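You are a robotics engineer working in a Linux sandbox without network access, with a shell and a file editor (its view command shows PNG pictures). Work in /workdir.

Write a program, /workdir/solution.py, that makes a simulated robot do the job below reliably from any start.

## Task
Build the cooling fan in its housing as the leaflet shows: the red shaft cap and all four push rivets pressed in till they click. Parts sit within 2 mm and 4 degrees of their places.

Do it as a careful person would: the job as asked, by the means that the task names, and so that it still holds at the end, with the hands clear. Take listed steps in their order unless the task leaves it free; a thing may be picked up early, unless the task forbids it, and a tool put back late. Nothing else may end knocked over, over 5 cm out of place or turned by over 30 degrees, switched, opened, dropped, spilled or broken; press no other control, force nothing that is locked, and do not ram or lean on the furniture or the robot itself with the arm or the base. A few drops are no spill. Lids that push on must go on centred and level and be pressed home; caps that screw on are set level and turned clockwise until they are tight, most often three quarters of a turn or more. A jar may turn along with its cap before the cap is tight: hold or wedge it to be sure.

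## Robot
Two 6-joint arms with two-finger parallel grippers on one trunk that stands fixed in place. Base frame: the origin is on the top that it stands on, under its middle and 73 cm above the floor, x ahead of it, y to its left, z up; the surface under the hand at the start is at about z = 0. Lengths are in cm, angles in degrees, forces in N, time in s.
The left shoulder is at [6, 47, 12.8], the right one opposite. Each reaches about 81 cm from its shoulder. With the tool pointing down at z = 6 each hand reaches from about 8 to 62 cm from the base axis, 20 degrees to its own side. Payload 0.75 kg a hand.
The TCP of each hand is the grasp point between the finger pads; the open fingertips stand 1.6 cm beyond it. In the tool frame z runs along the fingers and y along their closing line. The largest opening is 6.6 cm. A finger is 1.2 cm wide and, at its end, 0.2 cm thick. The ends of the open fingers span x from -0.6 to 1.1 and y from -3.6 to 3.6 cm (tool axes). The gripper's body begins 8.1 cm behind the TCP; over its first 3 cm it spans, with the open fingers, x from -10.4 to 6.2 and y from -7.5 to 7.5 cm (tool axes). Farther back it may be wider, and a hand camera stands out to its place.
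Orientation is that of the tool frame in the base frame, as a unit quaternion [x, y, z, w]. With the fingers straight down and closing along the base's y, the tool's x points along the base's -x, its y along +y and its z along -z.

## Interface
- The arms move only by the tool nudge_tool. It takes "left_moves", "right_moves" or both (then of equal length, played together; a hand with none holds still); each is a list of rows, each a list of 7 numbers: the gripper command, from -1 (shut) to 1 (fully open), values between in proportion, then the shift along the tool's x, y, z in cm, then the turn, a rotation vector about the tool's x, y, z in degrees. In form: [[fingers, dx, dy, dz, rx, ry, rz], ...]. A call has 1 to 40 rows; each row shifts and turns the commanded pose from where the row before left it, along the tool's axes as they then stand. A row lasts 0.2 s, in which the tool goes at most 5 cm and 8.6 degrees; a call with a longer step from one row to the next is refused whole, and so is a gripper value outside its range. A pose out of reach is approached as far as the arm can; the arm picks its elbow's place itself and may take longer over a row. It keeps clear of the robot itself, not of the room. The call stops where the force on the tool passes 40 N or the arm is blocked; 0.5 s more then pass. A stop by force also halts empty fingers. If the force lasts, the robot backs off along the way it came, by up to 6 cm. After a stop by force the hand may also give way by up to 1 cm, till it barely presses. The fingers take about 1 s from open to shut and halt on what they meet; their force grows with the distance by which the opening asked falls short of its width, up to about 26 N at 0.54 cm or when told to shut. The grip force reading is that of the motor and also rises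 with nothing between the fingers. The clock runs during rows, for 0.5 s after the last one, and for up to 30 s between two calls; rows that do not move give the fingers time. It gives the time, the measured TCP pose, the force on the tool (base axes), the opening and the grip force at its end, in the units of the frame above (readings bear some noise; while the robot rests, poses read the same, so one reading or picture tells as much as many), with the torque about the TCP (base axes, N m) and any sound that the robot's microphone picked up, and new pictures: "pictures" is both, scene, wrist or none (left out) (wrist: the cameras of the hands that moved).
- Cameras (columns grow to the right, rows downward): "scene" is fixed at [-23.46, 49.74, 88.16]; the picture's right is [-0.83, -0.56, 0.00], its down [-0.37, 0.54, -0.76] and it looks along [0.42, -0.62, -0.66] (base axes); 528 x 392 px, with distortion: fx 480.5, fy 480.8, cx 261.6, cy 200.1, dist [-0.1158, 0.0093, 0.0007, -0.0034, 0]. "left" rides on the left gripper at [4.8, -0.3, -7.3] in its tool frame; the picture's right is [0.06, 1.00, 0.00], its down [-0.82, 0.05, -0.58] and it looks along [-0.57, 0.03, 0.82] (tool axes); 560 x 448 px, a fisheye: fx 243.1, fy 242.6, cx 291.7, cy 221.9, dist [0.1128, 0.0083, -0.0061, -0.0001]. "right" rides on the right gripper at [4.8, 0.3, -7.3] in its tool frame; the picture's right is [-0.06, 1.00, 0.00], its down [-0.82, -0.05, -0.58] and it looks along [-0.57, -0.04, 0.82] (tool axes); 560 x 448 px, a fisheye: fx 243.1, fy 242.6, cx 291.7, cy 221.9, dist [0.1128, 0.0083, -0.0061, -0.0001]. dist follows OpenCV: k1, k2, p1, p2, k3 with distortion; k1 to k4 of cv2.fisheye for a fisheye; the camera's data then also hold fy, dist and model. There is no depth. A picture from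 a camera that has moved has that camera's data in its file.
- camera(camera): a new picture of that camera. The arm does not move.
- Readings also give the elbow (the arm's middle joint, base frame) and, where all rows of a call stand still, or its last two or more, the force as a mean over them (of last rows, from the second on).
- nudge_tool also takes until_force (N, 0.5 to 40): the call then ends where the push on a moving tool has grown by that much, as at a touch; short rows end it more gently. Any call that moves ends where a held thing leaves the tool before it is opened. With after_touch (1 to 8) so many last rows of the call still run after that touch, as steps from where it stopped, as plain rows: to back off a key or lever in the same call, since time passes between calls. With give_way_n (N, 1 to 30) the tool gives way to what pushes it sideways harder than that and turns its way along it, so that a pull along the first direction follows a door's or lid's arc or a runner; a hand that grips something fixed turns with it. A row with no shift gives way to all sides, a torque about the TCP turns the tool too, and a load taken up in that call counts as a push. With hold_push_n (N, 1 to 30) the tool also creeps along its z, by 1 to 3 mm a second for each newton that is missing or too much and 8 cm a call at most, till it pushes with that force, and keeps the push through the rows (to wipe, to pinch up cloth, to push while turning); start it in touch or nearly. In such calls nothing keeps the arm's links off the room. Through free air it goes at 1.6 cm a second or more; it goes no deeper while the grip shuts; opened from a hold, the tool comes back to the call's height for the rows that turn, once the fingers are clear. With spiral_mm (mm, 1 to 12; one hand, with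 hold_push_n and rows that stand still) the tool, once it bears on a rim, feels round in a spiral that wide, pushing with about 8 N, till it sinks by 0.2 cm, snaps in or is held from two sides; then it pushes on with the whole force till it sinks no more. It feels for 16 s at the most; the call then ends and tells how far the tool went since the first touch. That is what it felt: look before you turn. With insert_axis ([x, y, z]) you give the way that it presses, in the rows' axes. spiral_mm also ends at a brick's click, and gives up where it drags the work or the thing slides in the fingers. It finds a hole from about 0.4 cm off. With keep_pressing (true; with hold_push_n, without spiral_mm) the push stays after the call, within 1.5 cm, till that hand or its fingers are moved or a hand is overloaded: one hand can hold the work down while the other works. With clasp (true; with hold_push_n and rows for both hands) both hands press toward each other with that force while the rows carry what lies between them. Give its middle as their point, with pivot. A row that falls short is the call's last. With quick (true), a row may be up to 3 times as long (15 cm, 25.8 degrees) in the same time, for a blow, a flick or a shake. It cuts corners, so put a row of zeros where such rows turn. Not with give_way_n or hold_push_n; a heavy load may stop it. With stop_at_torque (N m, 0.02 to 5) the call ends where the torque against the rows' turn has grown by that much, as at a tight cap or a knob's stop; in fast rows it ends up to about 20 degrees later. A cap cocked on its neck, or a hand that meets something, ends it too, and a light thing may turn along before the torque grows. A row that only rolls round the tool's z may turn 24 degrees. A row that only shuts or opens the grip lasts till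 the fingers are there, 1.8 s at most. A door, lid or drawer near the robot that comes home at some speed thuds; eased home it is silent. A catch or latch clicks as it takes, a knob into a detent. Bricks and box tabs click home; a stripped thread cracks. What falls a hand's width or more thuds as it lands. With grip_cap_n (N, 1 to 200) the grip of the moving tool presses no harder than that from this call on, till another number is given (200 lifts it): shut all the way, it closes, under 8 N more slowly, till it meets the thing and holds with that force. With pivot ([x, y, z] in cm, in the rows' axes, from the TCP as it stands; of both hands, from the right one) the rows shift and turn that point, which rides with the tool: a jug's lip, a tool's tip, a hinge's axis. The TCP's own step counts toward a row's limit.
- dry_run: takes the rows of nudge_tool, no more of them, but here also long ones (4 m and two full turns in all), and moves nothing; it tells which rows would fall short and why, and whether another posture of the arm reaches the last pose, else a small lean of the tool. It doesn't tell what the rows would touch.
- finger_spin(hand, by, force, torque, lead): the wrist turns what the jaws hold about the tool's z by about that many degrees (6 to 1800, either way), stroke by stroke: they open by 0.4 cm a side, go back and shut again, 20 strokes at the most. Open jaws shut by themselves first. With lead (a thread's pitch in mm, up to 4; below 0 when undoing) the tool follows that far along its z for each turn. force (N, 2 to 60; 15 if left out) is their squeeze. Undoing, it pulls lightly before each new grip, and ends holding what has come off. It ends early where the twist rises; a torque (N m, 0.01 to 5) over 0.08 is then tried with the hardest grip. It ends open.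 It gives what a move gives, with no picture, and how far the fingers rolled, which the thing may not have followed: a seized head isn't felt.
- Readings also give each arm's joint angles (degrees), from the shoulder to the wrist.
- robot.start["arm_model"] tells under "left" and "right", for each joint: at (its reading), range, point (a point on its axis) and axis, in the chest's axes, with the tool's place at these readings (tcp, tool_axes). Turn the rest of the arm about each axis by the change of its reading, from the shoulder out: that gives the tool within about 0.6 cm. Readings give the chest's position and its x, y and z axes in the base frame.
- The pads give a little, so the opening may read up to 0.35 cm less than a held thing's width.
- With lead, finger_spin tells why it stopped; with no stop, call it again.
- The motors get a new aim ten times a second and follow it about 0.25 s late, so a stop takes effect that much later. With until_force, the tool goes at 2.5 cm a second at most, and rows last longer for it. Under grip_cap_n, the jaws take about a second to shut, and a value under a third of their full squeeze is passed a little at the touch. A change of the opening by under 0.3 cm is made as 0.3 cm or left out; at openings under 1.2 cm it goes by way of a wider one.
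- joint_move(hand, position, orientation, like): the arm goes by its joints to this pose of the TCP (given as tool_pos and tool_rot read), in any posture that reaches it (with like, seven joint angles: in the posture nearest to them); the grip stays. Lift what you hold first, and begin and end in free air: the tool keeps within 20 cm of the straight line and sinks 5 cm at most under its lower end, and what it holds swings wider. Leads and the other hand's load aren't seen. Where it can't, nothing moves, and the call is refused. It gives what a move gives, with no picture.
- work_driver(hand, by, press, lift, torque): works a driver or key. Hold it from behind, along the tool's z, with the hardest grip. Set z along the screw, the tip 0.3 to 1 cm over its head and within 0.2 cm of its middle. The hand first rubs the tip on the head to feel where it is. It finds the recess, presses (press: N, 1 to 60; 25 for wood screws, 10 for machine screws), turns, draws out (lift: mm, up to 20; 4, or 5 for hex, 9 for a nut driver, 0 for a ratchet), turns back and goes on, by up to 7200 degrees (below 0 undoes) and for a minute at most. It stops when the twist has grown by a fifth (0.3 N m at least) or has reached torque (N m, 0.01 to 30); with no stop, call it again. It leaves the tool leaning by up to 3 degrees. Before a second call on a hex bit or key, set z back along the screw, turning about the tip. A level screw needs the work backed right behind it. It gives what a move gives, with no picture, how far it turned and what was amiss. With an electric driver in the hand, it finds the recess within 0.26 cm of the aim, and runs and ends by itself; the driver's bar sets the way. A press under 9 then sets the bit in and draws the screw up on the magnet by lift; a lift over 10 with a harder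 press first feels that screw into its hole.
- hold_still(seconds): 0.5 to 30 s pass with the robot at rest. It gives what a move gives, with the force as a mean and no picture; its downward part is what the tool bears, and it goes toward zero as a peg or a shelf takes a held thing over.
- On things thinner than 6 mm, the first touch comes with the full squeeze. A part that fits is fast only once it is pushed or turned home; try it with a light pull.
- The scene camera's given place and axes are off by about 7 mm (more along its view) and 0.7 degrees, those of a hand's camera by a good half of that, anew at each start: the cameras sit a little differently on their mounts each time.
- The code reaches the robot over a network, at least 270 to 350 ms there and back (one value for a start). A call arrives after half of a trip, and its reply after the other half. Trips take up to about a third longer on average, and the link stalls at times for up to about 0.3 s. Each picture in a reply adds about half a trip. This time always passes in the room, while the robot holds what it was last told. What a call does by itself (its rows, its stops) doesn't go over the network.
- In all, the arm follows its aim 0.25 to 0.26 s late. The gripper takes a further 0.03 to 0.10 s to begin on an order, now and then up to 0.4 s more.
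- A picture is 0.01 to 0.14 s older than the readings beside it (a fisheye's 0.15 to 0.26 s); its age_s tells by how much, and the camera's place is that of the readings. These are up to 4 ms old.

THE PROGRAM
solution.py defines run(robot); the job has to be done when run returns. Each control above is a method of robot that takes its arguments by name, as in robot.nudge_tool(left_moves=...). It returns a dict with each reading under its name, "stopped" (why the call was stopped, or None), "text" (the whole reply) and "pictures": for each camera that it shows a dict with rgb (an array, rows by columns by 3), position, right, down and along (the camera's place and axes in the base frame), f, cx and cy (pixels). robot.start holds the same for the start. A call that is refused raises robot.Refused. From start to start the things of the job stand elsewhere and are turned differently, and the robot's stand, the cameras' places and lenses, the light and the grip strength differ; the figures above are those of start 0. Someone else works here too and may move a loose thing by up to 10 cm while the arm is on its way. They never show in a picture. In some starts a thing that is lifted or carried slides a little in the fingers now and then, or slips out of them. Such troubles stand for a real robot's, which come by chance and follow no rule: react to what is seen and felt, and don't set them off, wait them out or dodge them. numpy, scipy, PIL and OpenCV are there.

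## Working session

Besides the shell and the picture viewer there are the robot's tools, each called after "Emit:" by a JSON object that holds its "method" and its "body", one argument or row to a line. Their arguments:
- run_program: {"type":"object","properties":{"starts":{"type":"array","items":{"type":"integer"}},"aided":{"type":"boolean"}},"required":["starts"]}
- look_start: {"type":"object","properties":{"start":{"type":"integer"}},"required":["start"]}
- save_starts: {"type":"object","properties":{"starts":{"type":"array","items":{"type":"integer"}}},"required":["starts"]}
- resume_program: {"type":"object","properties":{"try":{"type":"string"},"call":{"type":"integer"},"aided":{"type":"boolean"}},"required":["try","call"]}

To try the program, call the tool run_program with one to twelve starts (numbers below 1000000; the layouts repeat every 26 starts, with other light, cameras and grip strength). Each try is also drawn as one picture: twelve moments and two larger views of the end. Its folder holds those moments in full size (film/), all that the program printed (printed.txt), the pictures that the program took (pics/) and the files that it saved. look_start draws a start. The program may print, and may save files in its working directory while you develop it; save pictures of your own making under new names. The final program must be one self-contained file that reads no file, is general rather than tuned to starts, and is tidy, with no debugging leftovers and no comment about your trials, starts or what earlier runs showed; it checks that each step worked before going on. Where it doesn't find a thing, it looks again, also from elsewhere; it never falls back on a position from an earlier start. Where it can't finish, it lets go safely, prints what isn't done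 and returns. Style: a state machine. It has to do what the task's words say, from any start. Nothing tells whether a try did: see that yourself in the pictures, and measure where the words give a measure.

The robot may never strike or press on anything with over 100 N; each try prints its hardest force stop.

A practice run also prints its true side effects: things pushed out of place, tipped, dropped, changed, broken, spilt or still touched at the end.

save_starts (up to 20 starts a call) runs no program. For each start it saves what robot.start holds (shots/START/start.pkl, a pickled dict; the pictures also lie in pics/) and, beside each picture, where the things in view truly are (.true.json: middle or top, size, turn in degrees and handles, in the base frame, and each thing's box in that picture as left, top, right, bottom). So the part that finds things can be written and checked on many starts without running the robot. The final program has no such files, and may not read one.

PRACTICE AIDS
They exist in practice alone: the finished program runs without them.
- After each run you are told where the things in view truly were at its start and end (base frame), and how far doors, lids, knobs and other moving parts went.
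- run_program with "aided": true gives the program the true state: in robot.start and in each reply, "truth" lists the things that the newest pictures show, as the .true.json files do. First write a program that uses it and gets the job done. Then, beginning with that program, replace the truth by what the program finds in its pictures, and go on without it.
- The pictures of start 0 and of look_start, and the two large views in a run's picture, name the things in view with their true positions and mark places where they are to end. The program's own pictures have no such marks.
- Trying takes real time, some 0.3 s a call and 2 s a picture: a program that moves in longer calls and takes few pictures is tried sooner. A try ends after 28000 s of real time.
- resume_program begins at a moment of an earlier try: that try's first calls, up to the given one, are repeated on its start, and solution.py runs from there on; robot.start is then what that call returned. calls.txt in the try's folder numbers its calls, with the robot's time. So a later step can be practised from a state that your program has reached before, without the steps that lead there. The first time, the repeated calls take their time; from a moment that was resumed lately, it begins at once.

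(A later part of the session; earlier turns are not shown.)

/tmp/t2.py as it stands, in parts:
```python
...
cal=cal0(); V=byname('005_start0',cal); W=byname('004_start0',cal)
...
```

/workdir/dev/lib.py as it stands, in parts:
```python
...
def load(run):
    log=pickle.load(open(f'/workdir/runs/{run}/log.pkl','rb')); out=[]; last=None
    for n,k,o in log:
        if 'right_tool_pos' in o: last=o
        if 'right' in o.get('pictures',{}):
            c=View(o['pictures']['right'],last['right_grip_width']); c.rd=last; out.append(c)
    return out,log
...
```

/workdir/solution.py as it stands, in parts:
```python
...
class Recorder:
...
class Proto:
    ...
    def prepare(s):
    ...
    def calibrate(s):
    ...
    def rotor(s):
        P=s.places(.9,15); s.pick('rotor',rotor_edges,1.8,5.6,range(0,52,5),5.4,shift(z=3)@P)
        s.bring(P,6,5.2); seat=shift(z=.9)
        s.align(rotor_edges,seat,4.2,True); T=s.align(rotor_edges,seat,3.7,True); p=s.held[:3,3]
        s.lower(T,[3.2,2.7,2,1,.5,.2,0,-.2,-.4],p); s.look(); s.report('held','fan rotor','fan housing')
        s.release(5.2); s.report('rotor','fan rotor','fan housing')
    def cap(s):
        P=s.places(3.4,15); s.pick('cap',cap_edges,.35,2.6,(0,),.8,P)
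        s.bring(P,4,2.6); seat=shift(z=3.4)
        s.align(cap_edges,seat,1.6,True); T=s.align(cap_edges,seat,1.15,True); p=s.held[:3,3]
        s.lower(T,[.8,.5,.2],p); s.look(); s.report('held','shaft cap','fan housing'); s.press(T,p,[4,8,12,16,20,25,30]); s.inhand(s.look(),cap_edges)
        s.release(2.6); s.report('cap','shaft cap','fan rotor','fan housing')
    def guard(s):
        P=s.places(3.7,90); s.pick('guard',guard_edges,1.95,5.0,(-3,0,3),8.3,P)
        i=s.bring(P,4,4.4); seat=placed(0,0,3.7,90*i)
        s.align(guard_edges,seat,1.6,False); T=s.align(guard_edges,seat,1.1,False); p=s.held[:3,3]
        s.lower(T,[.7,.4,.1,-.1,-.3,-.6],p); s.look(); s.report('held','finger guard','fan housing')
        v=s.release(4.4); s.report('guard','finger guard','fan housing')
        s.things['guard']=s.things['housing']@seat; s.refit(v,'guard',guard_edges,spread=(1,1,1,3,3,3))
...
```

```bash
cd /workdir && cat src/50_hand.py src/60_room.py dev/recorder.py dev/proto.py dev/lib.py
```

```text
# ---------------------------------------------------------------------------
# Moving the right hand
# ---------------------------------------------------------------------------

FRICTION_PLAY = np.array([0.27, 0.63, 0.52, 0.15, 0.15, 0.25])     # degrees that a joint trails its aim
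SAG_AT_REST = np.array([0.0, 0.3, -0.62, 0.0, 0.0, 0.0])
SAG_PER_LEVER = np.array([0.0, 0.027, 0.0, 0.06, 0.03, 0.0])       # degrees for each cm of the hand's lever
JOINT_STIFFNESS = np.array([43.0, 265.0, 227.0, 10.4, 37.1, 10.4])  # N m / rad
HAND_MASS_CENTRE = np.array([0.0, 0.0, -12.0])
MAX_ROWS = 40


class Trouble(Exception):
    """A step cannot go on as planned."""


def read_pose(reply):
    return pose(Rotation.from_quat(reply["right_tool_rot"]).as_matrix(), reply["right_tool_pos"])


class Hand:
    """Takes the hand to true poses, allowing for the joints' friction, sag and reading errors."""

    def __init__(self, robot):
        start = robot.start
        self.robot = robot
        self.arm = Arm(start["chest position"]
                       + np.array(start["arm_model"]["right"]["point"][1]) @ np.array(start["chest axes"]))
        camera = View(start["pictures"]["right"], FULL_OPENING).read_pose
        self.calibration = Calibration(self.arm, inverse(read_pose(start)) @ camera)
        self.opening = FULL_OPENING
        self.extra_trail = np.zeros((2, 6))
        self.clicks = 0
        self._note(start)
        self.aim = self.joints

    def _note(self, reply):
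        self.reply = reply
        self.joints = self.arm.joints(read_pose(reply))
        self.width = reply["right_grip_width"]
        self.clicks += "click" in reply["text"]

    @property
    def tool(self):
        return self.calibration.tool(self.joints)

    def _trail(self, joints, sense):
        """By how much the aims must lead joints that turn in this sense (-1 to 1 each)."""
        lever = np.degrees(self.arm.jacobian(joints, HAND_MASS_CENTRE)[2])
        learnt = self.extra_trail[0] * (1 - sense) / 2 + self.extra_trail[1] * (1 + sense) / 2
        return SAG_AT_REST + SAG_PER_LEVER * lever + FRICTION_PLAY * sense + learnt

    def _rows(self, aims):
        tools = [self.arm.tool(aim) for aim in (self.aim, *aims)]
        steps = [inverse(before) @ after for before, after in zip(tools, tools[1:])]
        fingers = float(np.clip(2 * self.opening / FULL_OPENING - 1, -1, 1))
        return [[fingers, *step[:3, 3].tolist(), *rotation_vector(step[:3, :3]).tolist()] for step in steps]

    def _subdivided(self, start, path, pace):
        """The path in steps of at most pace cm and 2 * pace degrees."""
        steps = []
        for before, after in zip((start, *path), path):
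            rate = self.arm.jacobian((before + after) / 2) @ (after - before)
            count = int(max(np.linalg.norm(rate[:3]), np.linalg.norm(rate[3:]) / 2,
                            np.abs(after - before).max() / 3) / pace) + 1
            steps.extend(np.linspace(before, after, count + 1)[1:])
        return np.array(steps)

    def _send(self, aims, pictures="none", **options):
        aims = self._subdivided(self.aim, aims, 3.6)
        for first in range(0, len(aims), MAX_ROWS):
            part = aims[first:first + MAX_ROWS]
            self._note(self.robot.nudge_tool(right_moves=self._rows(part), pictures=pictures, **options))
            self.aim = part[-1]
            if self.reply["stopped"] or "short by" in self.reply["text"]:
                self.aim = self.joints
                raise Trouble(self.reply["stopped"] or "a move fell short")

    def take_aim(self):
        """Tell the arm, in free air, an aim that is known in the base frame; rows only shift that aim."""
        aim = self.joints + self._trail(self.joints, np.zeros(6))
        tool = self.arm.tool(aim)
        self._note(self.robot.joint_move(hand="right", position=tool[:3, 3].tolist(),
                                         orientation=Rotation.from_matrix(tool[:3, :3]).as_quat().tolist()))
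        self.aim = aim

    def _aims(self, path, pace):
        path = self._subdivided(self.joints, path, pace)
        senses = np.clip(np.diff(path, axis=0, prepend=[self.joints]) / 0.04, -1, 1)
        return np.array([joints + self._trail(joints, sense) for joints, sense in zip(path, senses)]), senses[-1]

    def can_follow(self, path):
        """Whether the robot lets the arm go along this path of joint readings."""
        aims = self._aims(path, 3.0)[0]
        sample = aims[np.unique(np.linspace(0, len(aims) - 1, MAX_ROWS).round().astype(int))]
        return "fall short" not in self.robot.dry_run(right_moves=self._rows(sample))["text"]

    def follow(self, path, pace=3.0, free=True):
        """Go along a path of joint readings; a move through free air refines the friction estimate."""
        aims, sense = self._aims(path, pace)
        self._send([*aims, aims[-1]])
        if free:
            miss = np.clip(path[-1] - self.joints, -0.5, 0.5)
            self.extra_trail += miss * np.array([0.4 - 0.2 * sense, 0.4 + 0.2 * sense]) * np.abs(sense)
            self.extra_trail = np.clip(self.extra_trail, -0.6, 0.6)

    def line(self, start, target):
        """Joint readings along the straight line between two true poses."""
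        step = difference(target, start)
        count = int(np.linalg.norm(step[:3]) / 1.5 + np.linalg.norm(step[3:]) / 5) + 1
        path = self.calibration.joints(np.array([displaced(start, step * (k + 1) / count) for k in range(count)]))
        if np.isnan(path).any():
            raise Trouble("a pose is out of reach")
        return path

    def glide(self, target, pace=1.0, free=True):
        self.follow(self.line(self.tool, target), pace, free)

    def settle(self, target, point=TIP, aside=0.06, upright=0.15, tries=6):
        """Correct the pose until a point that rides with the tool is where the target puts it."""
        for _ in range(tries):
            miss = carry(target, point) - carry(self.tool, point)
            askew = np.linalg.norm(difference(target, self.tool)[3:]) > 0.8
            if not askew and np.linalg.norm(miss[:2]) < aside and abs(miss[2]) < upright:
                break
            self.glide(target if askew else shift(*miss * [1, 1, abs(miss[2]) > upright / 2]) @ self.tool)

    def bear(self, start, force, point):
        """Add a downward force (N) at a point to the aim start, with nothing sideways."""
        torques = -force * np.degrees(self.arm.jacobian(self.joints, point)[2]) / 100
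        aim = start + np.degrees(torques / JOINT_STIFFNESS)
        self._send([*np.linspace(self.aim, aim, 5)[1:], aim])

    def grip(self, opening):
        self.opening = opening
        self._send([self.aim] * 2)

    def look(self):
        self._send([self.aim], pictures="wrist")
        return self.calibration.place(View(self.reply["pictures"]["right"], max(self.width, 0)))


# ---------------------------------------------------------------------------
# Keeping clear of things, and choosing poses that the arm can take
# ---------------------------------------------------------------------------

JOINT_LOW = np.array([-20.0, -60.0, 36.0, -165.0, 18.0, -168.0])
JOINT_HIGH = np.array([75.5, 66.0, 165.0, 165.0, 120.0, 168.0])


class Solid:
    """A prism that reaches down from its top; its plan is a rectangle with rounded corners."""

    def __init__(self, where, half_x, half_y, top, rounding=0.0):
        self.to_local = inverse(where)
        self.core = np.array([half_x, half_y]) - rounding
        self.top = top
        self.rounding = rounding

    def distance(self, points):
        local = carry(self.to_local, points)
        x, y, up = np.abs(local[..., 0]) - self.core[0], np.abs(local[..., 1]) - self.core[1], local[..., 2] - self.top
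        aside = np.hypot(np.maximum(x, 0), np.maximum(y, 0)) + np.minimum(np.maximum(x, y), 0) - self.rounding
        return np.hypot(np.maximum(aside, 0), np.maximum(up, 0)) + np.minimum(np.maximum(aside, up), 0)


def post(where, radius, top):
    return Solid(where, radius, radius, top, radius)


TABLE = Solid(np.eye(4), 500, 500, 0)


def lattice(xs, ys, zs):
    return np.stack(np.meshgrid(xs, ys, zs), -1).reshape(-1, 3)


def hand_points(opening):
    """Points on the outside of the fingers, the gripper's body and the wrist, in the tool frame."""
    fingers = [lattice([TIP[0] - TIP_HALF_WIDTH - 0.352 * back, TIP[0], TIP[0] + TIP_HALF_WIDTH + 0.2 * back],
                       np.array([-1, 1]) * (opening / 2 + TIP_THICKNESS + 0.443 * back), [TIP[2] - back])
               for back in (0, 0.6, 1.3, 2.2, 3.3, 4.6, 6.2, 8.0)]
    return np.vstack([*fingers, lattice([-3.5, 3.0], np.linspace(-7.5, 7.5, 7), [-8.1, -11]),
                      lattice([6.2], [-2, 0, 2], [-8.1, -11]), lattice([-7, -10.4], [-2.5, 0, 2.5], [-9.4, -13]),
                      lattice([-3.5, 3.5], [-3.5, 3.5], [-15, -19, -23])])


def clearance(tools, opening, solids, load=None):
    """Room, beyond a margin that grows toward the wrist, between the hand at each pose and the solids."""
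    points = hand_points(opening)
    margins = np.minimum(0.1 + 0.09 * (TIP[2] - points[:, 2]), 1.2)
    if load is not None:
        points, margins = np.vstack([points, load]), np.r_[margins, np.zeros(len(load))]
    placed_points = points @ np.swapaxes(tools[:, :3, :3], 1, 2) + tools[:, None, :3, 3]
    return np.min([(solid.distance(placed_points) - margins).min(1) for solid in solids], axis=0)


def strain(joints):
    """Cost of postures, rising toward the joints' limits and the stretched arm and wrist; infinite beyond them."""
    inside = np.nan_to_num(np.minimum(joints - JOINT_LOW, JOINT_HIGH - joints), nan=-1)
    cost = (np.maximum(1 - inside / [3, 8, 25, 20, 22, 25], 0) ** 2).sum(-1) + 0.2 * (joints[..., 5] / 180) ** 2
    return np.where(inside.min(-1) < 0, np.inf, cost)


def route(hand, target, opening, solids, load=None):
    """Path of joint readings to a true pose, lifted at the shoulder as far as it takes to clear the solids."""
    start, end = hand.joints, hand.calibration.joints(target)
    if np.isnan(end).any():
        return None
    for lift in (0, 3, 6, 10, 15, 21, 28):
        raised = np.eye(6)[1] * -lift
        corners = [start, start + raised, end + raised, end] if lift else [start, end]
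        path = np.vstack([np.linspace(a, b, int(np.abs(b - a).max() / 2) + 2) for a, b in zip(corners, corners[1:])])
        tools = np.array([hand.calibration.tool(joints) for joints in path])
        room = clearance(tools, opening, solids, load)
        needed = [room[k] - 0.1 + 0.25 * np.linalg.norm(tools[:, :3, 3] - tools[k, :3, 3], axis=1) for k in (0, -1)]
        if (room >= np.minimum(np.min(needed, axis=0), 1.5)).all():
            return np.repeat(corners[1:], 2, axis=0)[:-1]
    return None


def ranked(hand, steps, limit=12):
    """Indices of the best options; each step gives (tool poses by option, opening, solids, room wanted)."""
    cost = sum(strain(hand.calibration.joints(tools)) for tools, _, _, _ in steps)
    for tools, opening, solids, wanted in steps:
        open_options = np.flatnonzero(np.isfinite(cost))
        if len(open_options):
            room = clearance(tools[open_options], opening, solids)
            cost[open_options] += np.where(room < 0, np.inf, 2 * np.maximum(1 - room / wanted, 0) ** 2)
    return cost


# ---- development only ----
import pickle, time, traceback, sys, os
np.set_printoptions(precision=2, suppress=True, linewidth=200)
_OUT = []
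def say(*a):
    with open('out.txt', 'a') as f:
        print(*a, file=f)
class Recorder:
    def __init__(s, robot):
        s._r = robot; s.Refused = robot.Refused; s.start = robot.start; s.log = [('start', None, s._slim(robot.start))]; s.truth = {}
        s._note(robot.start)
    def _note(s, o):
        if o.get('truth'): s.truth = o['truth']
    def _slim(s, o):
        o = dict(o); o['pictures'] = {k: {a: b for a, b in p.items() if a != 'rgb'} for k, p in o.get('pictures', {}).items()}
        return o
    def __getattr__(s, name):
        f = getattr(s._r, name)
        def call(**k):
            try: o = f(**k)
            except s.Refused as e:
                s.log.append((name, k, {'refused': str(e)})); say('REFUSED', name, e); raise
            s.log.append((name, k, s._slim(o))); s._note(o)
            return o
        return call
    def save(s):
        pickle.dump(s.log, open('log.pkl', 'wb'))
def recorded(body):
    def run(robot):
        r = Recorder(robot)
        try: body(r)
        except Exception:
            say(traceback.format_exc()); print('EXCEPTION', traceback.format_exc()[-300:])
        finally: r.save()
    return run
SHOULDER=np.array([6.,-47.])
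def leaflet_solid(t):
    foot=placed(*t['centre'][:2],0,t['yaw']+90)@shift(-9.65,0,0)
    return Solid(foot@turn(Y*-63.4)@shift(14.8,0,0),14.8,21,0)
class Proto:
    def __init__(s,r):
        s.r=r; s.h=Hand(r); s.cal=s.h.calibration; s.things={}; s.held=None; s.load=None
    def truth(s,name,all=False):
        t=[t for t in s.r.truth if t['name']==name]; return t if all else (t[0] if t else None)
    def solids(s,*without):
        out=[TABLE,post(np.eye(4),5,100),Solid(shift(y=-80),200,19,100)]+s.fixed
        for n,w in s.things.items():
            if n in without: continue
            out+= [Solid(w,6.2,6.2,4.3)] if n=='housing' else [post(w,5.4,1.5),post(w,2.1,2.4)] if n=='rotor' else [post(w,5.7,1.55),post(w,1.7,2.7),Solid(w,5.9,5.9,.55)] if n=='guard' else [post(w,.8,1.1)] if n=='cap' else [post(levelled(w),1.2,1.3)]
        return out
    def travel(s,T):
        p=route(s.h,T,s.h.opening,s.solids(),s.load)
        if p is None: raise Trouble('no route')
        if not s.h.can_follow(p): say(s.r.log[-1][2]['text']); return False
        s.h.follow(p,2.5); return True
    def go(s,Ts,cost):
        for i in np.argsort(cost)[:8]:
            if np.isfinite(cost[i]) and route(s.h,Ts[i],s.h.opening,s.solids(),s.load) is not None and s.travel(Ts[i]): say('  go',len(s.r.log),s.h.joints,'cost %.2f'%cost[i],'miss',difference(s.h.tool,Ts[i])); return i
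        raise Trouble('no way')
    def look(s):
        v=s.h.look(); v.n=len(s.r.log)-1; return v
    def prepare(s):
        r,h=s.r,s.h; seen=list(r.start['truth'])
        if r.start['left_tool_pos'][1]<30: r.joint_move(hand='left',position=[35,40,26],orientation=[0,1,0,0])
        h.take_aim(); s.fixed=[]
        s.travel(tool_at([22,-14,20],30)); vs=[]
        for op in (1.6,3.3,4.9,6.6): h.grip(op); vs.append(s.look()); seen+=r.truth
        say('fingers',s.cal.learn_fingers(vs[::-1]))
        L={(t['name'],tuple(t['centre'])):t for t in seen}.values(); k=0
        for t in L:
            w=placed(*t['centre'][:2],0,t['yaw']); n=t['name']
            if 'leaflet' in n: s.fixed.append(leaflet_solid(t))
            elif n=='rivet rack': s.fixed.append(Solid(w,9,1.8,1.5))
            elif n=='grey parts pad': s.fixed.append(Solid(w,6,10.5,5.3))
            elif n=='push rivet': s.things['rivet%d'%k]=lying(*t['centre'][:2],t['yaw']+180)@shift(z=.15); k+=1
            elif n in('fan housing','fan rotor','finger guard','shaft cap'): s.things[n.split()[1]]=w
        say(list(s.things))
    def viewpoints(s,point,yaws,leans,dist=(1.5,0,10.5)):
        return np.array([tool_at(point,y,l)@shift(*(TIP-dist)) for y in yaws for l in leans])
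    def calibrate(s):
        h=s.h; H=s.things['housing']; idx=s.cal.add_landmark(H)
        Ts=s.viewpoints(H[:3,3]+[0,0,2.5],range(0,360,20),(-35,-20,0,20,35)); base=ranked(h,[(Ts,6.6,s.solids(),3)]); Q=s.cal.joints(Ts); done=[]
        for k in range(9):
            cost=base+(0 if not done else -np.min([np.linalg.norm((Q-q)*[1,1,1,1.5,1,.6],axis=1) for q in done],0)/25)
            if not done: cost=base+np.abs(Q[:,5])/30+np.abs(Q[:,3])/20
            i=s.go(Ts,np.nan_to_num(cost,nan=np.inf,posinf=np.inf)); done.append(Q[i]); v=s.look(); H=s.cal.landmark(idx); n=len(s.cal.sightings)
            gs=best_guesses(v,housing_edges,[H@shift(z=dz)@turn(Z*a) for a in ((-8,-4,0,4,8) if n<2 else (-2,0,2)) for dz in ((-1.5,0,1.5) if n<2 else (0,))],50 if n<2 else 20,2)
            f=max([fit_pose([v],housing_edges,g,[2,2,2,4,4,6],(6,4,3,2,2)) for g in gs],key=lambda f:f.matched)
            if f.good(.5,80): s.cal.add_sighting(idx,v,f); s.cal.solve()
            say('cal',v.n,f.matched,'%.2f'%f.share,difference(f.pose,H),s.cal.offsets)
        H=s.cal.landmark(idx); t=s.truth('fan housing'); s.things['housing']=H
        a=heading(H[:2,3]-SHOULDER)-heading(np.array(t['centre'][:2])-SHOULDER); s.toCal=shift(*SHOULDER,0)@turn(Z*a)@shift(*-SHOULDER,0)
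        for n in s.things:
            if n!='housing': s.things[n]=s.toCal@s.things[n]
    def refit(s,v,name,model,turns=(0,),window=14,spread=(1,1,.15,.5,.5,10)):
        w=s.things[name]
        gs=best_guesses(v,model,[pose(turn(Z*a)[:3,:3]@w[:3,:3],w[:3,3]) for a in turns],window,2)
        f=max([fit_pose([v],model,g,spread,prior=pose(g[:3,:3],[*g[:2,3],w[2,3]])) for g in gs],key=lambda f:f.matched)
        say('  refit',name,v.n,f.matched,'%.2f'%f.share,difference(f.pose,w)); return f
    def inhand(s,v,model,spread=(.3,.1,.3,2,4,2)):
        cam=[s.cal.mount]; g=best_guesses(v,model,[s.held],8,1,cam[0])[0]
        f=fit_pose([v],model,g,spread,prior=s.held,cameras=cam); say('  inhand',v.n,f.matched,'%.2f'%f.share,difference(f.pose,s.held),'width',s.h.width); return f
    def report(s,tag,*names):
        say('  TRUTH',tag,[(t['name'],t['centre'],t['yaw'],t['tilt'],t['foot_top_z']) for t in s.r.truth if t['name'] in names])
    def pick(s,name,model,height,opening,turns,radius,places):
        h=s.h; h.grip(opening); w=s.things[name]
        opts=[(y,l) for y in range(0,360,15) for l in (0,8,16,24,-8,-16,-24)]
        G=np.array([tool_at([0,0,height],y,l) for y,l in opts]); Ts=levelled(w)@G
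        cost=ranked(h,[(Ts,opening,s.solids(name)[1:],1),(shift(z=3)@Ts,opening,s.solids(),1)])+np.array([(l/20)**2 for y,l in opts])
        for i in np.flatnonzero(np.isfinite(cost)):
            cost[i]+=strain(s.cal.joints(shift(z=3)@places@G[i])).min()
        i=s.go(shift(z=3)@Ts,cost); say('pick',name,opts[i])
        v=s.look(); f=s.refit(v,name,model,turns); s.things[name]=f.pose
        T=shift(*(f.pose[:3,3]-levelled(w)[:3,3]))@Ts[i]
        h.settle(shift(z=1.5)@T,aside=.15,upright=.3); h.glide(shift(z=.3)@T); h.settle(T,aside=.08,upright=.1); say('  at',difference(h.tool,T))
        s.held=inverse(h.tool)@f.pose; s.held[1,3]=0; h.grip(0); say('  grip',h.width,h.reply['right_grasp_force'],difference(h.tool,T)); del s.things[name]
        h.glide(shift(z=3)@T); v=s.look(); s.held=s.inhand(v,model).pose
        s.load=carry(s.held,ring(radius,0,16,0)[:,POINT])
    def goal(s,seat,free=True):
        """tool pose that puts the held part on the seat"""
        if free:
            now=s.h.tool@s.held; axis=np.cross(now[:3,2],seat[:3,2]); seat=pose(turn(np.degrees(axis))[:3,:3]@now[:3,:3],seat[:3,3])
        return seat@inverse(s.held)
    def align(s,model,seat_in_housing,lift,free,hmodel=frame_edges,point=(0,0,0),spread=(.3,.1,.3,2,4,2)):
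        h=s.h; v=s.look(); s.held=s.inhand(v,model,spread).pose
        E=moved(model(v,(inverse(s.held)@s.cal.mount)[:3,3]),inverse(s.cal.mount)@s.held)
        v.cover(cv2.convexHull(v.pixels(E[:,POINT]).astype(np.float32))[:,0])
        H=s.things['housing']; f=fit_pose([v],hmodel,H,[.15,.15,.1,.2,.2,.3],(3,2,2)); say('  housing',f.matched,'%.2f'%f.share,difference(f.pose,H))
        T=s.goal(f.pose@seat_in_housing,free); n=len(s.r.log); P=carry(s.held,point)
        h.settle(shift(z=lift)@T,P); say('  settled',len(s.r.log)-n,carry(h.tool,P)-carry(shift(z=lift)@T,P),difference(h.tool,T)[3:])
        return T
    def lower(s,T,heights,P):
        h=s.h
        for z in heights:
            h.glide(shift(z=z)@T,free=False); say('  lower %.2f'%z,carry(h.tool,P)-carry(T,P),h.reply['right_ft_force'],s.sound())
    def sound(s): return [l for l in s.h.reply['text'].split('\n') if not l.startswith(('left','right','chest','t:'))]
    def press(s,T,P,forces):
        h=s.h; start=h.aim; c=h.clicks
        for F in forces:
            h.bear(start,F,P); say('  press',F,carry(h.tool,P)-carry(T,P),h.reply['right_ft_force'],s.sound())
            if h.clicks>c: break
        h.bear(start,0,P); say('  eased',carry(h.tool,P)-carry(T,P),h.reply['right_ft_force'])
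    def release(s,op,up=3):
        h=s.h; h.grip(op); s.held=s.load=None; h.glide(shift(z=up)@h.tool); return s.look()
    def places(s,z,step): return np.array([s.things['housing']@placed(0,0,z,a) for a in range(0,360,step)])
    def bring(s,P,lift,opening):
        Ts=P@inverse(s.held); cost=ranked(s.h,[(Ts,opening,s.solids('housing'),1),(shift(z=lift)@Ts,opening,s.solids('housing'),1)]); return s.go(shift(z=lift)@Ts,cost)
    def rotor(s):
        P=s.places(.9,15); s.pick('rotor',rotor_edges,1.8,5.6,range(0,52,5),5.4,shift(z=3)@P)
        s.bring(P,6,5.2); seat=shift(z=.9)
        s.align(rotor_edges,seat,4.2,True); T=s.align(rotor_edges,seat,3.7,True); p=s.held[:3,3]
        s.lower(T,[3.2,2.7,2,1,.5,.2,0,-.2,-.4],p); s.look(); s.report('held','fan rotor','fan housing')
        s.release(5.2); s.report('rotor','fan rotor','fan housing')
    def cap(s):
        P=s.places(3.4,15); s.pick('cap',cap_edges,.35,2.6,(0,),.8,P)
        s.bring(P,4,2.6); seat=shift(z=3.4)
        s.align(cap_edges,seat,1.6,True); T=s.align(cap_edges,seat,1.15,True); p=s.held[:3,3]
        s.lower(T,[.8,.5,.2],p); s.look(); s.report('held','shaft cap','fan housing'); s.press(T,p,[4,8,12,16,20,25,30]); s.inhand(s.look(),cap_edges)
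        s.release(2.6); s.report('cap','shaft cap','fan rotor','fan housing')
    def guard(s):
        P=s.places(3.7,90); s.pick('guard',guard_edges,1.95,5.0,(-3,0,3),8.3,P)
        i=s.bring(P,4,4.4); seat=placed(0,0,3.7,90*i)
        s.align(guard_edges,seat,1.6,False); T=s.align(guard_edges,seat,1.1,False); p=s.held[:3,3]
        s.lower(T,[.7,.4,.1,-.1,-.3,-.6],p); s.look(); s.report('held','finger guard','fan housing')
        v=s.release(4.4); s.report('guard','finger guard','fan housing')
        s.things['guard']=s.things['housing']@seat; s.refit(v,'guard',guard_edges,spread=(1,1,1,3,3,3))
def body(r):
    p=Proto(r); p.prepare(); p.calibrate()
    for step in (p.rotor,p.cap,p.guard):
        step(); pickle.dump((len(r.log)-1,p.cal,p.things,p.fixed,p.h.extra_trail),open(step.__name__+'.pkl','wb')) if 0 else None
    p.h.grip(6.6); Ts=p.viewpoints(p.things['housing'][:3,3]+[0,0,4],range(0,360,20),(40,50)); p.go(Ts,ranked(p.h,[(Ts,6.6,p.solids(),3)])); p.look()
run=recorded(body)
import glob,pickle,os,json,time,sys
os.environ.setdefault('OMP_NUM_THREADS','1'); os.environ.setdefault('OPENBLAS_NUM_THREADS','1')
exec(''.join(open(f).read() for f in sorted(glob.glob('/workdir/src/[0-8]*.py'))))
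np.set_printoptions(precision=2,suppress=True,linewidth=170)
def rpose(o,h='right'): return pose(Rotation.from_quat(o[h+'_tool_rot']).as_matrix(),o[h+'_tool_pos'])
def load(run):
    log=pickle.load(open(f'/workdir/runs/{run}/log.pkl','rb')); out=[]; last=None
    for n,k,o in log:
        if 'right_tool_pos' in o: last=o
        if 'right' in o.get('pictures',{}):
            c=View(o['pictures']['right'],last['right_grip_width']); c.rd=last; out.append(c)
    return out,log
def overlay(view,model,where,camera=None,sc=2,half=None,gamma=.75,txt=''):
    local=inverse(view.camera if camera is None else camera)@where; E=moved(model(view,inverse(local)[:3,3]),local); at,n,ok=traced(view,E,view.hidden)
    miss,con=edge_offsets(view,E,at,n,2)
    im=cv2.resize((255*np.clip(view.rgb[:,:,::-1]/255.,0,1)**gamma).astype(np.uint8),None,fx=sc,fy=sc,interpolation=cv2.INTER_CUBIC)
    for u,o,m,c in zip(at,ok,miss,con):
        x,y=np.round((u+.5)*sc-1).astype(int)
        if 0<=x<im.shape[1] and 0<=y<im.shape[0]: im[y:y+2,x:x+2]=(0,255,255) if not o else (0,255,0) if abs(m)<.8 and c>.0125 else (0,0,255)
    if half:
        c=(at.min(0)+at.max(0))/2*sc; h=int(half*sc); im=np.pad(im,((h,h),(h,h),(0,0))); x,y=np.clip(c.astype(int),0,np.array(im.shape[1::-1])-2*h); im=im[y:y+2*h,x:x+2*h].copy()
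    cv2.putText(im,txt,(3,12),0,.45,(0,255,255),1)
    return im
def sheet(ims,cols,fn='/tmp/a.png'):
    h=max(i.shape[0] for i in ims);w=max(i.shape[1] for i in ims)
    ims=[np.pad(i,((0,h-i.shape[0]),(0,w-i.shape[1]),(0,0))) for i in ims]
    while len(ims)%cols: ims.append(np.zeros_like(ims[0]))
    cv2.imwrite(fn,np.vstack([np.hstack(ims[i:i+cols]) for i in range(0,len(ims),cols)]))
ARM=Arm([6,-47,12.8])
def cal0():
    g,m,o=pickle.load(open('/workdir/dev/cal_006_start0.pkl','rb')); c=Calibration(ARM,g); c.mount=m; c.offsets=o; return c
def byname(run,cal):
    views,_=load(run); names=sorted(f[-13:-10] for f in glob.glob(f'/workdir/runs/{run}/pics/*_right.png'))
    return {n:cal.place(v) for n,v in zip(names,views)}
def shapefit(views,make,p0,where,sd,spread=(1,1,.05,.1,.1,5),reaches=(5,4,3,2,2,2),own=(.04,.04,.04,.1,.1,.1),signs=True):
    """joint fit of shape parameters p, a common pose and small per-view corrections"""
    p=np.array(p0,float); n=len(p); x=np.r_[p,np.zeros(6+6*len(views))]
    def local(x,i): return inverse(views[i].camera)@displaced(displaced(where,x[n:n+6]),x[n+6+6*i:n+12+6*i])
    for reach in reaches:
        data=[]
        for i,v in enumerate(views):
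            L=local(x,i); eye=inverse(L)[:3,3]; E,keep=make(x[:n],eye); E=moved(E,L); at,nr,ok=traced(v,E,v.hidden); ok&=keep
            m,c=edge_offsets(v,E,at,nr,reach); w=np.clip((c-.008)/.03,0,1)*ok
            data.append((eye,at+nr*m[:,None],nr,np.sqrt(w)))
        def res(x):
            r=[(x[:n]-p)/sd,x[n:n+6]/spread,x[n+6:]/np.tile(own,len(views))]
            for i,(eye,t,nr,w) in enumerate(data):
                r.append(w*((views[i].pixels(carry(local(x,i),make(x[:n],eye)[0][:,POINT]))-t)*nr).sum(1)/.5)
            return np.concatenate(r)
        x=least_squares(res,x,loss='cauchy',f_scale=reach*.5,max_nfev=8).x
    return x[:n],[views[i].camera@local(x,i) for i in range(len(views))]
```

```bash
cd /workdir && ls runs/011_start0 runs/011_start0/pics | head -120; cat runs/011_start0/out.txt | cut -c1-220 | tail -80; cat dev/mont.py dev/layouts.py
```

```text
runs/011_start0:
calls.txt
film
film.png
log.pkl
out.txt
pics
printed.txt
solution.py

runs/011_start0/pics:
000_left.json
000_left.png
000_right.json
000_right.png
000_scene.json
000_scene.png
006_right.json
006_right.png
009_right.json
009_right.png
011_right.json
011_right.png
014_right.json
014_right.png
017_right.json
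017_right.png
022_right.json
022_right.png
028_right.json
028_right.png
032_right.json
032_right.png
036_right.json
036_right.png
040_right.json
040_right.png
045_right.json
045_right.png
049_right.json
049_right.png
055_right.json
055_right.png
060_right.json
060_right.png
067_right.json
067_right.png
071_right.json
071_right.png
077_right.json
077_right.png
092_right.json
092_right.png
095_right.json
095_right.png
100_right.json
100_right.png
107_right.json
107_right.png
111_right.json
111_right.png
114_right.json
114_right.png
121_right.json
121_right.png
131_right.json
131_right.png
135_right.json
135_right.png
139_right.json
139_right.png
148_right.json
148_right.png
152_right.json
152_right.png
156_right.json
156_right.png
165_right.json
165_right.png
168_right.json
168_right.png
173_right.json
173_right.png
  go 34 [ 60.28  26.96  70.77  -0.1   81.6  136.9 ] cost -3.25 miss [ 0.11  0.   -0.16  0.29 -0.09 -0.02]
cal 34 252 0.95 [-0.06  0.04  0.    0.06 -0.21 -0.06] [-0.   -0.37  0.51  0.16  0.25  3.42]
  go 37 [39.57 31.41 75.3  34.89 81.38 68.2 ] cost -2.76 miss [ 0.04 -0.08  0.12  0.52 -0.21 -0.12]
cal 37 234 0.93 [ 0.   -0.03  0.04 -0.18 -0.07  0.06] [-0.   -0.37  0.52  0.17  0.24  3.38]
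  go 41 [  44.24   42.62   52.35   31.48   99.54 -117.47] cost -2.22 miss [ 0.11 -0.04 -0.08  0.03 -0.15 -0.37]
cal 41 244 0.94 [ 0.01  0.03 -0.01 -0.17 -0.09  0.08] [-0.   -0.35  0.49  0.18  0.25  3.35]
  go 45 [41.01 17.63 98.33 -0.38 63.56  7.46] cost 0.00 miss [ 0.13 -0.08  0.06 -0.07 -0.18 -0.04]
pick rotor (120, 0)
  refit rotor 45 135 0.82 [-0.05 -0.01  0.02 -0.13 -0.29 49.6 ]
  at [ 0.   -0.02  0.05  0.18  0.13  0.41]
  grip 4.08 25.8 [-0.01 -0.04  0.01  0.07  0.1   0.41]
  inhand 51 118 0.87 [ 0.01  0.02  0.01 -0.19 -0.39 -0.02] width 4.08
  go 54 [61.79 31.28 68.3  -0.09 80.73 -3.8 ] cost 0.00 miss [-0.08 -0.16  0.02 -0.07 -0.08 -0.48]
  inhand 54 99 0.73 [-0.   -0.    0.01  0.04 -0.18 -0.02] width 4.08
  housing 44 1.00 [ 0.    0.02  0.01 -0.01 -0.   -0.02]
  settled 4 [-0.01  0.02 -0.02] [-0.33 -0.18  0.06]
  inhand 59 103 0.76 [ 0.    0.   -0.    0.07  0.06  0.09] width 4.08
  housing 65 0.94 [-0.01  0.01 -0.01 -0.03 -0.06  0.01]
  settled 3 [ 0.02 -0.05  0.01] [-0.27 -0.35  0.09]
  lower 3.20 [-0.12  0.02  3.15] [0.3, 0.6, 0.8] []
  lower 2.70 [ 0.   -0.02  2.66] [-4.6, -5.0, -0.9] []
  lower 2.00 [0.03 0.   2.01] [0.9, 2.1, 2.4] []
  lower 1.00 [-0.01 -0.02  0.89] [1.0, 2.1, 2.5] []
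  lower 0.50 [-0.02  0.01  0.6 ] [2.9, 3.9, 0.6] []
  lower 0.20 [ 0.01 -0.03  0.09] [1.1, 0.7, 3.6] []
  lower 0.00 [ 0.02 -0.02  0.09] [3.9, 6.2, -1.5] []
  lower -0.20 [0.03 0.03 0.08] [-0.3, 1.4, 9.2] []
  lower -0.40 [0.03 0.03 0.07] [-0.4, 0.5, 12.1] []
  TRUTH held [('fan housing', [29.8, -3.3, 2.1], 82.0, 0, [0.0, 4.2]), ('fan rotor', [29.8, -3.2, 2.2], -59.0, 0, [1.0, 3.5])]
  TRUTH rotor [('fan housing', [29.8, -3.3, 2.1], 82.0, 0, [0.0, 4.2]), ('fan rotor', [29.8, -3.2, 2.2], -59.0, 0, [1.0, 3.4])]
  go 79 [ 73.76  12.5  111.61  19.12  56.42  78.24] cost 1.16 miss [ 0.1   0.16 -0.05 -0.04  0.06  0.04]
pick cap (195, -16)
  refit cap 79 44 1.00 [-0.09  0.15 -0.11 -0.09 -0.15 -0.  ]
  at [-0.   -0.01 -0.03  0.02  0.28  0.26]
  grip 1.52 25.6 [-0.   -0.08 -0.17  0.2   0.03  0.11]
  inhand 85 17 1.00 [-0.03  0.02  0.09  0.03 -1.16  0.01] width 1.48
  go 88 [54.62 36.81 62.46 15.28 88.43 58.04] cost 0.04 miss [ 0.13 -0.22  0.11  0.07 -0.24 -0.41]
  inhand 88 17 1.00 [ 0.05  0.   -0.1   0.62  1.15  0.19] width 1.52
  housing 128 1.00 [ 0.09  0.01  0.01 -0.02 -0.07 -0.09]
  settled 2 [-0.05  0.01 -0.01] [-0.23  0.02 -0.18]
  inhand 91 17 1.00 [ 0.02 -0.   -0.02 -0.01  0.28 -0.  ] width 1.52
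  housing 122 0.99 [ 0.07  0.04  0.02 -0.02 -0.05 -0.08]
  settled 2 [0.01 0.01 0.02] [-0.39  0.4   0.03]
  lower 0.80 [ 0.05 -0.03  0.63] [6.0, 7.7, -0.8] []
  lower 0.50 [ 0.01 -0.08  0.28] [1.3, 2.5, -1.5] []
  lower 0.20 [0.01 0.   0.26] [-4.5, -8.0, 0.1] []
  TRUTH held [('fan housing', [29.8, -3.3, 2.1], 82.0, 0, [0.0, 4.2]), ('shaft cap', [29.8, -3.2, 4.4], 179.0, 0, [3.8, 4.9])]
  press 4 [0.1  0.02 0.03] [-1.9, -1.6, 2.0] []
  press 8 [ 0.05  0.01 -0.1 ] [-1.7, -1.7, 6.1] ['heard: snap']
  press 12 [ 0.08  0.   -0.12] [-3.2, -1.0, 13.7] []
  press 16 [ 0.1   0.02 -0.18] [-0.7, 3.2, 17.1] []
  press 20 [ 0.11  0.01 -0.2 ] [-3.4, 0.9, 20.6] []
  press 25 [ 0.12  0.01 -0.21] [-3.8, 0.1, 26.1] []
  press 30 [ 0.14  0.01 -0.23] [-4.5, 2.5, 28.1] []
  eased [ 0.07  0.07 -0.01] [-1.9, -5.8, -0.4]
  inhand 106 17 1.00 [ 0.11 -0.   -0.15  0.08  1.74  0.03] width 1.48
  TRUTH cap [('fan housing', [29.9, -3.1, 2.1], 82.0, 0, [0.0, 4.2]), ('fan rotor', [29.8, -3.1, 2.2], -59.0, 0, [1.0, 3.4]), ('shaft cap', [29.9, -3.1, 4.1], 173.0, 0, [3.6, 4.7])]
  go 113 [ 11.48  -8.06 131.54  -0.08  55.84  -0.41] cost 0.00 miss [ 0.11 -0.07  0.19  0.14 -0.28  0.15]
pick guard (60, 0)
  refit guard 113 221 0.89 [-0.23 -0.07 -0.04 -0.06 -0.4  -1.01]
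  at [ 0.04  0.01  0.01 -0.09 -0.42 -0.21]
  grip 3.16 25.6 [-0.02  0.07  0.01 -0.22 -0.31  0.13]
  inhand 121 128 0.66 [-0.08  0.04  0.03  0.21 -0.06  0.38] width 3.16
  go 124 [62.18 30.16 68.31 -0.23 80.99  5.5 ] cost 0.00 miss [-0.4   0.03  0.07  0.04 -0.28  0.25]
  inhand 124 146 0.76 [ 0.01  0.   -0.01  0.09 -0.14  0.01] width 3.16
  housing 0 0.00 [0. 0. 0. 0. 0. 0.]
  settled 3 [-0.01  0.06 -0.02] [-0.52 -0.25  0.33]
  inhand 128 160 0.83 [-0.   -0.    0.   -0.08 -0.05 -0.  ] width 3.16
  housing 0 0.00 [0. 0. 0. 0. 0. 0.]
  settled 1 [-0.03 -0.01 -0.11] [-0.39 -0.32  0.33]
  lower 0.70 [ 0.01 -0.03  0.76] [0.6, 1.3, 1.4] []
  lower 0.40 [-0.02 -0.25  0.21] [-2.0, -5.5, -1.4] []
  lower 0.10 [0.02 0.01 0.1 ] [3.9, 7.9, -0.7] []
  lower -0.10 [-0.02 -0.04 -0.02] [3.5, 6.7, -0.7] []
  lower -0.30 [ 0.07  0.06 -0.19] [3.2, 4.2, 3.2] []
  lower -0.60 [ 0.05  0.08 -0.22] [0.9, 2.5, 4.8] []
  TRUTH held [('fan housing', [29.9, -3.1, 2.1], 82.0, 0, [0.0, 4.2]), ('finger guard', [29.8, -3.2, 4.9], -8.0, 1, [3.5, 6.4])]
  TRUTH guard [('fan housing', [29.9, -3.1, 2.1], 82.0, 0, [0.0, 4.2]), ('finger guard', [29.9, -3.2, 4.9], -8.0, 0, [3.5, 6.2])]
  refit guard 139 204 0.86 [ 0.17  0.15 -0.31 -0.26 -0.45 -0.49]
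  go 143 [ 43.88   8.44 107.47  44.86  48.92 -85.49] cost 0.05 miss [-0.01  0.01  0.13 -0.18  0.25  0.17]
import sys,cv2,numpy as np
# usage: mont.py out cols scale [rot] [crop=x0,y0,x1,y1] files
out,cols,sc=sys.argv[1],int(sys.argv[2]),float(sys.argv[3]); a=sys.argv[4:]
rot='rot' in a; crop=[x for x in a if x.startswith('crop=')]; gam=[x for x in a if x.startswith('gamma=')]
fs=[x for x in a if x.endswith('.png')]
ims=[]
for f in fs:
    im=cv2.imread(f)
    if crop:
        x0,y0,x1,y1=map(int,crop[0][5:].split(',')); im=im[y0:y1,x0:x1]
    if rot: im=im[::-1,::-1]
    if gam: im=(255*(im/255.)**float(gam[0][6:])).astype(np.uint8)
    im=cv2.resize(im,None,fx=sc,fy=sc,interpolation=cv2.INTER_CUBIC if sc>1 else cv2.INTER_AREA)
    cv2.putText(im,f.split('/')[-1][:-4],(3,12),0,0.45,(0,255,255),1)
    ims.append(im)
h=max(i.shape[0] for i in ims);w=max(i.shape[1] for i in ims)
ims=[np.pad(i,((0,h-i.shape[0]),(0,w-i.shape[1]),(0,0))) for i in ims]
while len(ims)%cols: ims.append(np.zeros_like(ims[0]))
cv2.imwrite(out,np.vstack([np.hstack(ims[i:i+cols]) for i in range(0,len(ims),cols)]))
import json,numpy as np
def layout(s):
    seen={}
    for c in ['scene','right','left']:
        for t in json.load(open(f'/workdir/shots/{s}/pics/000_{c}.true.json'))['things']: seen[(t['name'],tuple(t['centre']))]=t
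    return list(seen.values())
def boxd(t,p,half=None):
    a=np.radians(t['yaw']); d=np.array(p[:2])-t['centre'][:2]; l=np.abs([d@[np.cos(a),np.sin(a)],d@[-np.sin(a),np.cos(a)]])-np.array(t['size'][:2])/2
    return np.linalg.norm(np.maximum(l,0))+min(l.max(),0)
if __name__=='__main__':
  for s in range(26):
    L=layout(s); g=lambda n:[t for t in L if t['name']==n]; f=lambda n:(g(n)[0]['centre'][:2]+[int(g(n)[0]['yaw'])] if g(n) else None)
    near=[]
    for t in g('push rivet')+g('shaft cap'):
        d,n=min((boxd(u,t['centre']),u['name']) for u in L if u is not t and u['name'] not in('fan rotor','finger guard'))
        if d<3.5: near.append('%s-%s %.1f'%(t['name'][-3:],n[-7:],d))
    print(s,'H',f('fan housing'),'leaf',f('cooling fan leaflet'),'nb',f('power board leaflet'),'pad',f('grey parts pad'),'rack',f('rivet rack'),len(g('push rivet')),near)
```

View /workdir/runs/011_start0/pics/143_right.png

```text
The path /workdir/runs/011_start0/pics/143_right.png does not exist. Please provide a valid path.
```

View /workdir/start0/pics/000_scene.png

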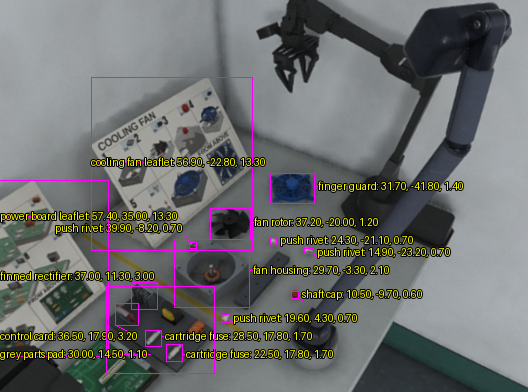

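```bash
cd /workdir && python dev/mont.py /tmp/a.png 2 1.4 rot gamma=0.8 runs/011_start0/pics/168_right.png runs/011_start0/pics/173_right.png runs/011_start0/pics/121_right.png runs/011_start0/pics/135_right.png; head -30 runs/011_start0/calls.txt | cut -c1-150; tail -5 runs/011_start0/calls.txt | cut -c1-150
```

```text
1 0.9 s joint_move
2 1.3 s dry_run
3 5.6 s nudge_tool
4 7.6 s nudge_tool
5 8.6 s nudge_tool
6 10.8 s nudge_tool
7 11.9 s nudge_tool
8 13.5 s nudge_tool
9 14.6 s nudge_tool
10 16.3 s nudge_tool
11 17.4 s nudge_tool
12 18.1 s dry_run
13 20.5 s nudge_tool
14 21.6 s nudge_tool
15 22.9 s dry_run
16 30.5 s nudge_tool
17 31.6 s nudge_tool
18 32.8 s dry_run
19 41.9 s nudge_tool
20 48.1 s nudge_tool
21 49.3 s nudge_tool
22 49.9 s dry_run
23 56.5 s nudge_tool
24 57.6 s nudge_tool
25 58.3 s dry_run
26 63.0 s nudge_tool
27 64.1 s nudge_tool
28 64.7 s dry_run
29 72.6 s nudge_tool
30 73.7 s nudge_tool
139 263.0 s nudge_tool
140 264.8 s nudge_tool
141 265.2 s dry_run
142 269.1 s nudge_tool
143 270.3 s nudge_tool
```

View /tmp/a.png

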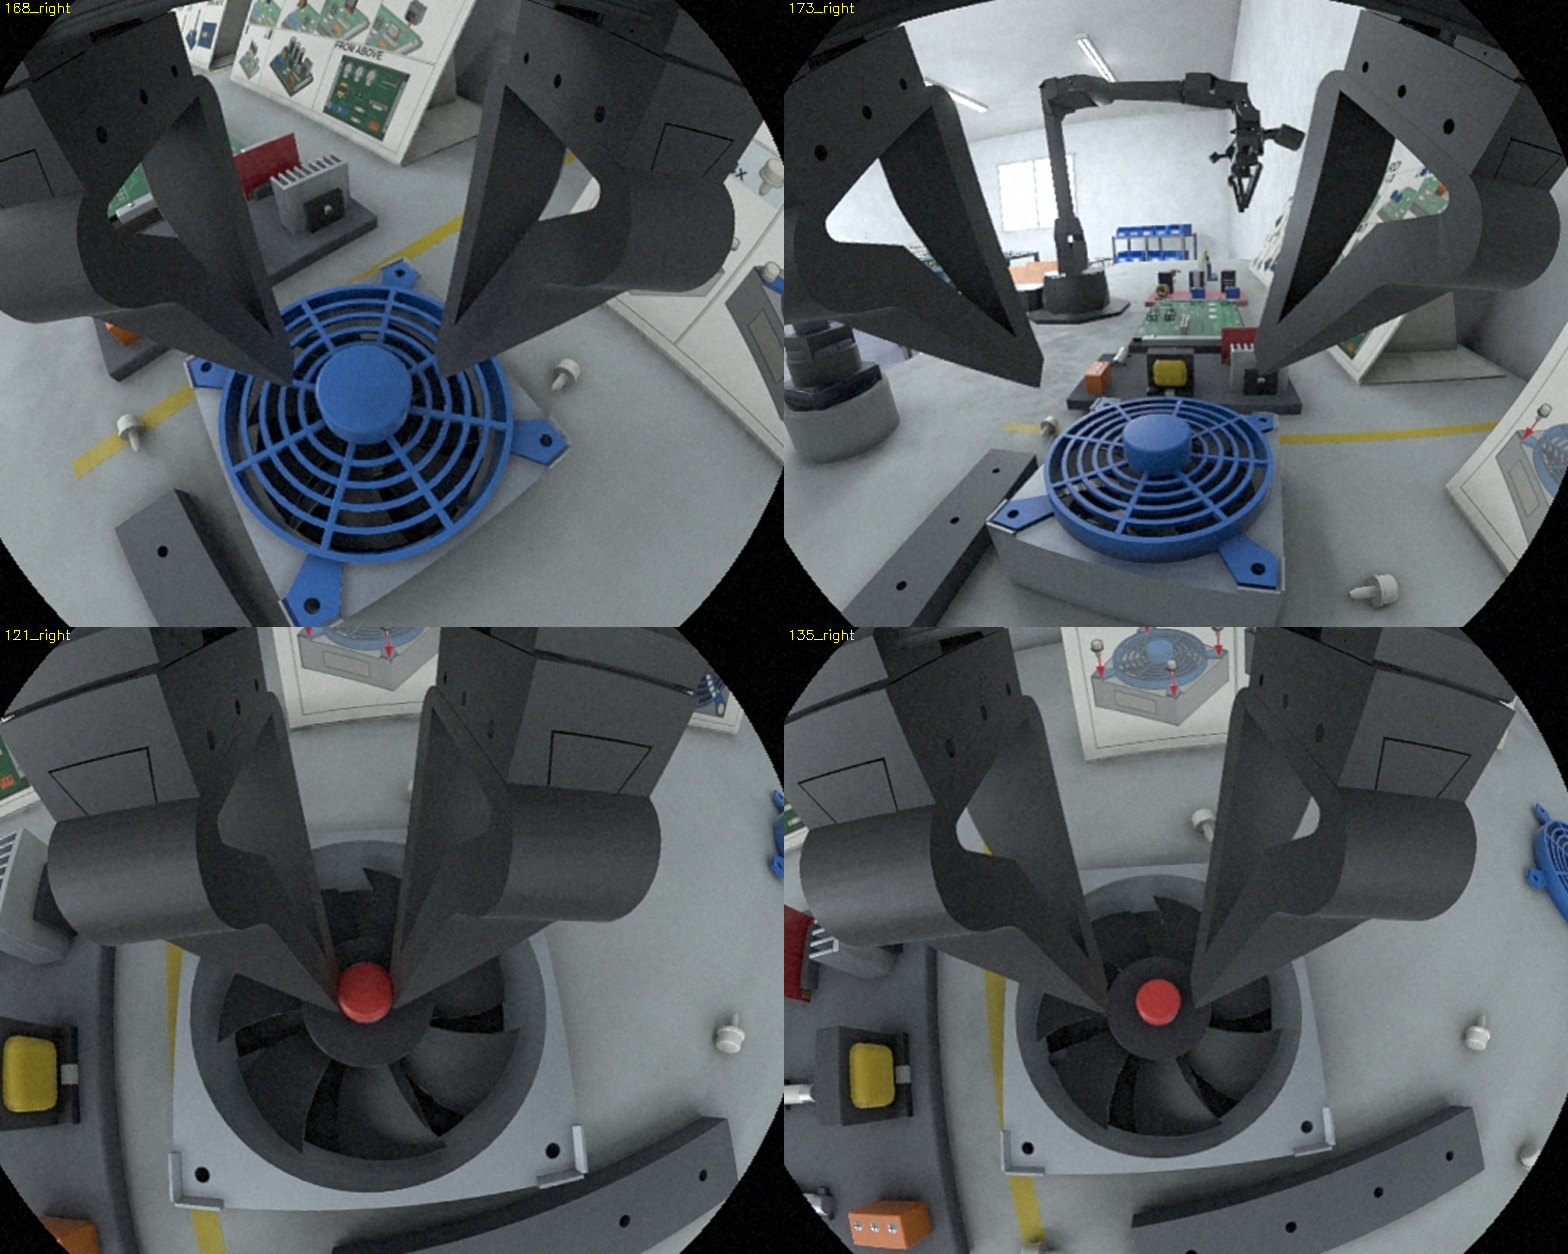

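```bash
cd /workdir && cat > dev/replay.py <<'EOF'
"""offline replay of a run's own solution.py:  ns,robot=replay(run)"""
import pickle,glob,os,sys,cv2,numpy as np
class Refused(Exception): pass
class End(BaseException): pass
def full_log(run):
    d=f'/workdir/runs/{run}'; log=pickle.load(open(d+'/log.pkl','rb')); files=sorted(glob.glob(d+'/pics/*_right.png')); k=0
    n=sum('right' in o.get('pictures',{}) for _,_,o in log); files=files[len(files)-n:]
    for name,kw,o in log:
        if 'right' in o.get('pictures',{}):
            o['pictures']['right']['rgb']=cv2.imread(files[k])[:,:,::-1].copy(); o['file']=files[k]; k+=1
    return log
class Replay:
    Refused=Refused
    def __init__(s,run,until=10**9): s.log=full_log(run); s.start=s.log[0][2]; s.n=0; s.until=until
    def __getattr__(s,name):
        def call(**k):
            s.n+=1
            if s.n>=len(s.log) or s.n>s.until: raise End()
            nm,kw,o=s.log[s.n]
            if nm!=name: print('DIVERGED at',s.n,nm,name); raise End()
            if 'refused' in o: raise Refused(o['refused'])
            return o
        return call
def namespace(path):
    import types
    m=types.ModuleType('sol'); sys.modules['sol']=m; exec(compile(open(path).read(),path,'exec'),m.__dict__); return m
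EOF
mkdir -p /tmp/rp && cd /tmp/rp && cat > /tmp/r1.py <<'EOF'
import sys; sys.path.insert(0,'/workdir/dev')
from replay import *
m=namespace('/workdir/runs/011_start0/solution.py'); r=m.Recorder(Replay('011_start0'))
p=m.Proto(r); p.prepare(); p.calibrate(); p.rotor(); p.cap(); p.guard()
print(len(r.log)-1, p.cal.offsets, p.things.keys())
fixed=[(s.to_local,s.core,s.top,s.rounding) for s in p.fixed]
pickle.dump(dict(given=p.cal.given_mount,mount=p.cal.mount,offsets=p.cal.offsets,things=p.things,fixed=fixed,trail=p.h.extra_trail,aim=p.h.aim,opening=p.h.opening,toCal=p.toCal),open('/workdir/dev/st011.pkl','wb'))
print([t for t in r._r.start['truth'] if t['name']=='push rivet'])
print(r._r.start['arm_model']['right']['range'])
EOF
time python /tmp/r1.py
```

```text
139 [-0.   -0.35  0.49  0.18  0.25  3.35] dict_keys(['housing', 'rivet0', 'rivet1', 'rivet2', 'rivet3', 'guard'])
[{'name': 'push rivet', 'centre': [24.3, -21.1, 0.7], 'size': [1.3, 1.3, 2.1], 'yaw': -47.0, 'tilt': 90, 'foot_top_z': [0.0, 1.3]}, {'name': 'push rivet', 'centre': [19.6, 4.3, 0.7], 'size': [1.3, 1.3, 2.1], 'yaw': -92.0, 'tilt': 90, 'foot_top_z': [0.0, 1.3]}, {'name': 'push rivet', 'centre': [39.9, -8.2, 0.7], 'size': [1.3, 1.3, 2.1], 'yaw': -178.0, 'tilt': 90, 'foot_top_z': [0.0, 1.3]}, {'name': 'push rivet', 'centre': [14.9, -23.2, 0.7], 'size': [1.3, 1.3, 2.1], 'yaw': -159.0, 'tilt': 90, 'foot_top_z': [0.0, 1.3]}]
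[[-175.0, 175.0], [-104.0, 70.0], [0.0, 0.0], [2.0, 178.0], [-175.0, 175.0], [-105.0, 126.0], [-175.0, 175.0]]
real	0m3.649s
user	0m3.561s
sys	0m0.205s
```

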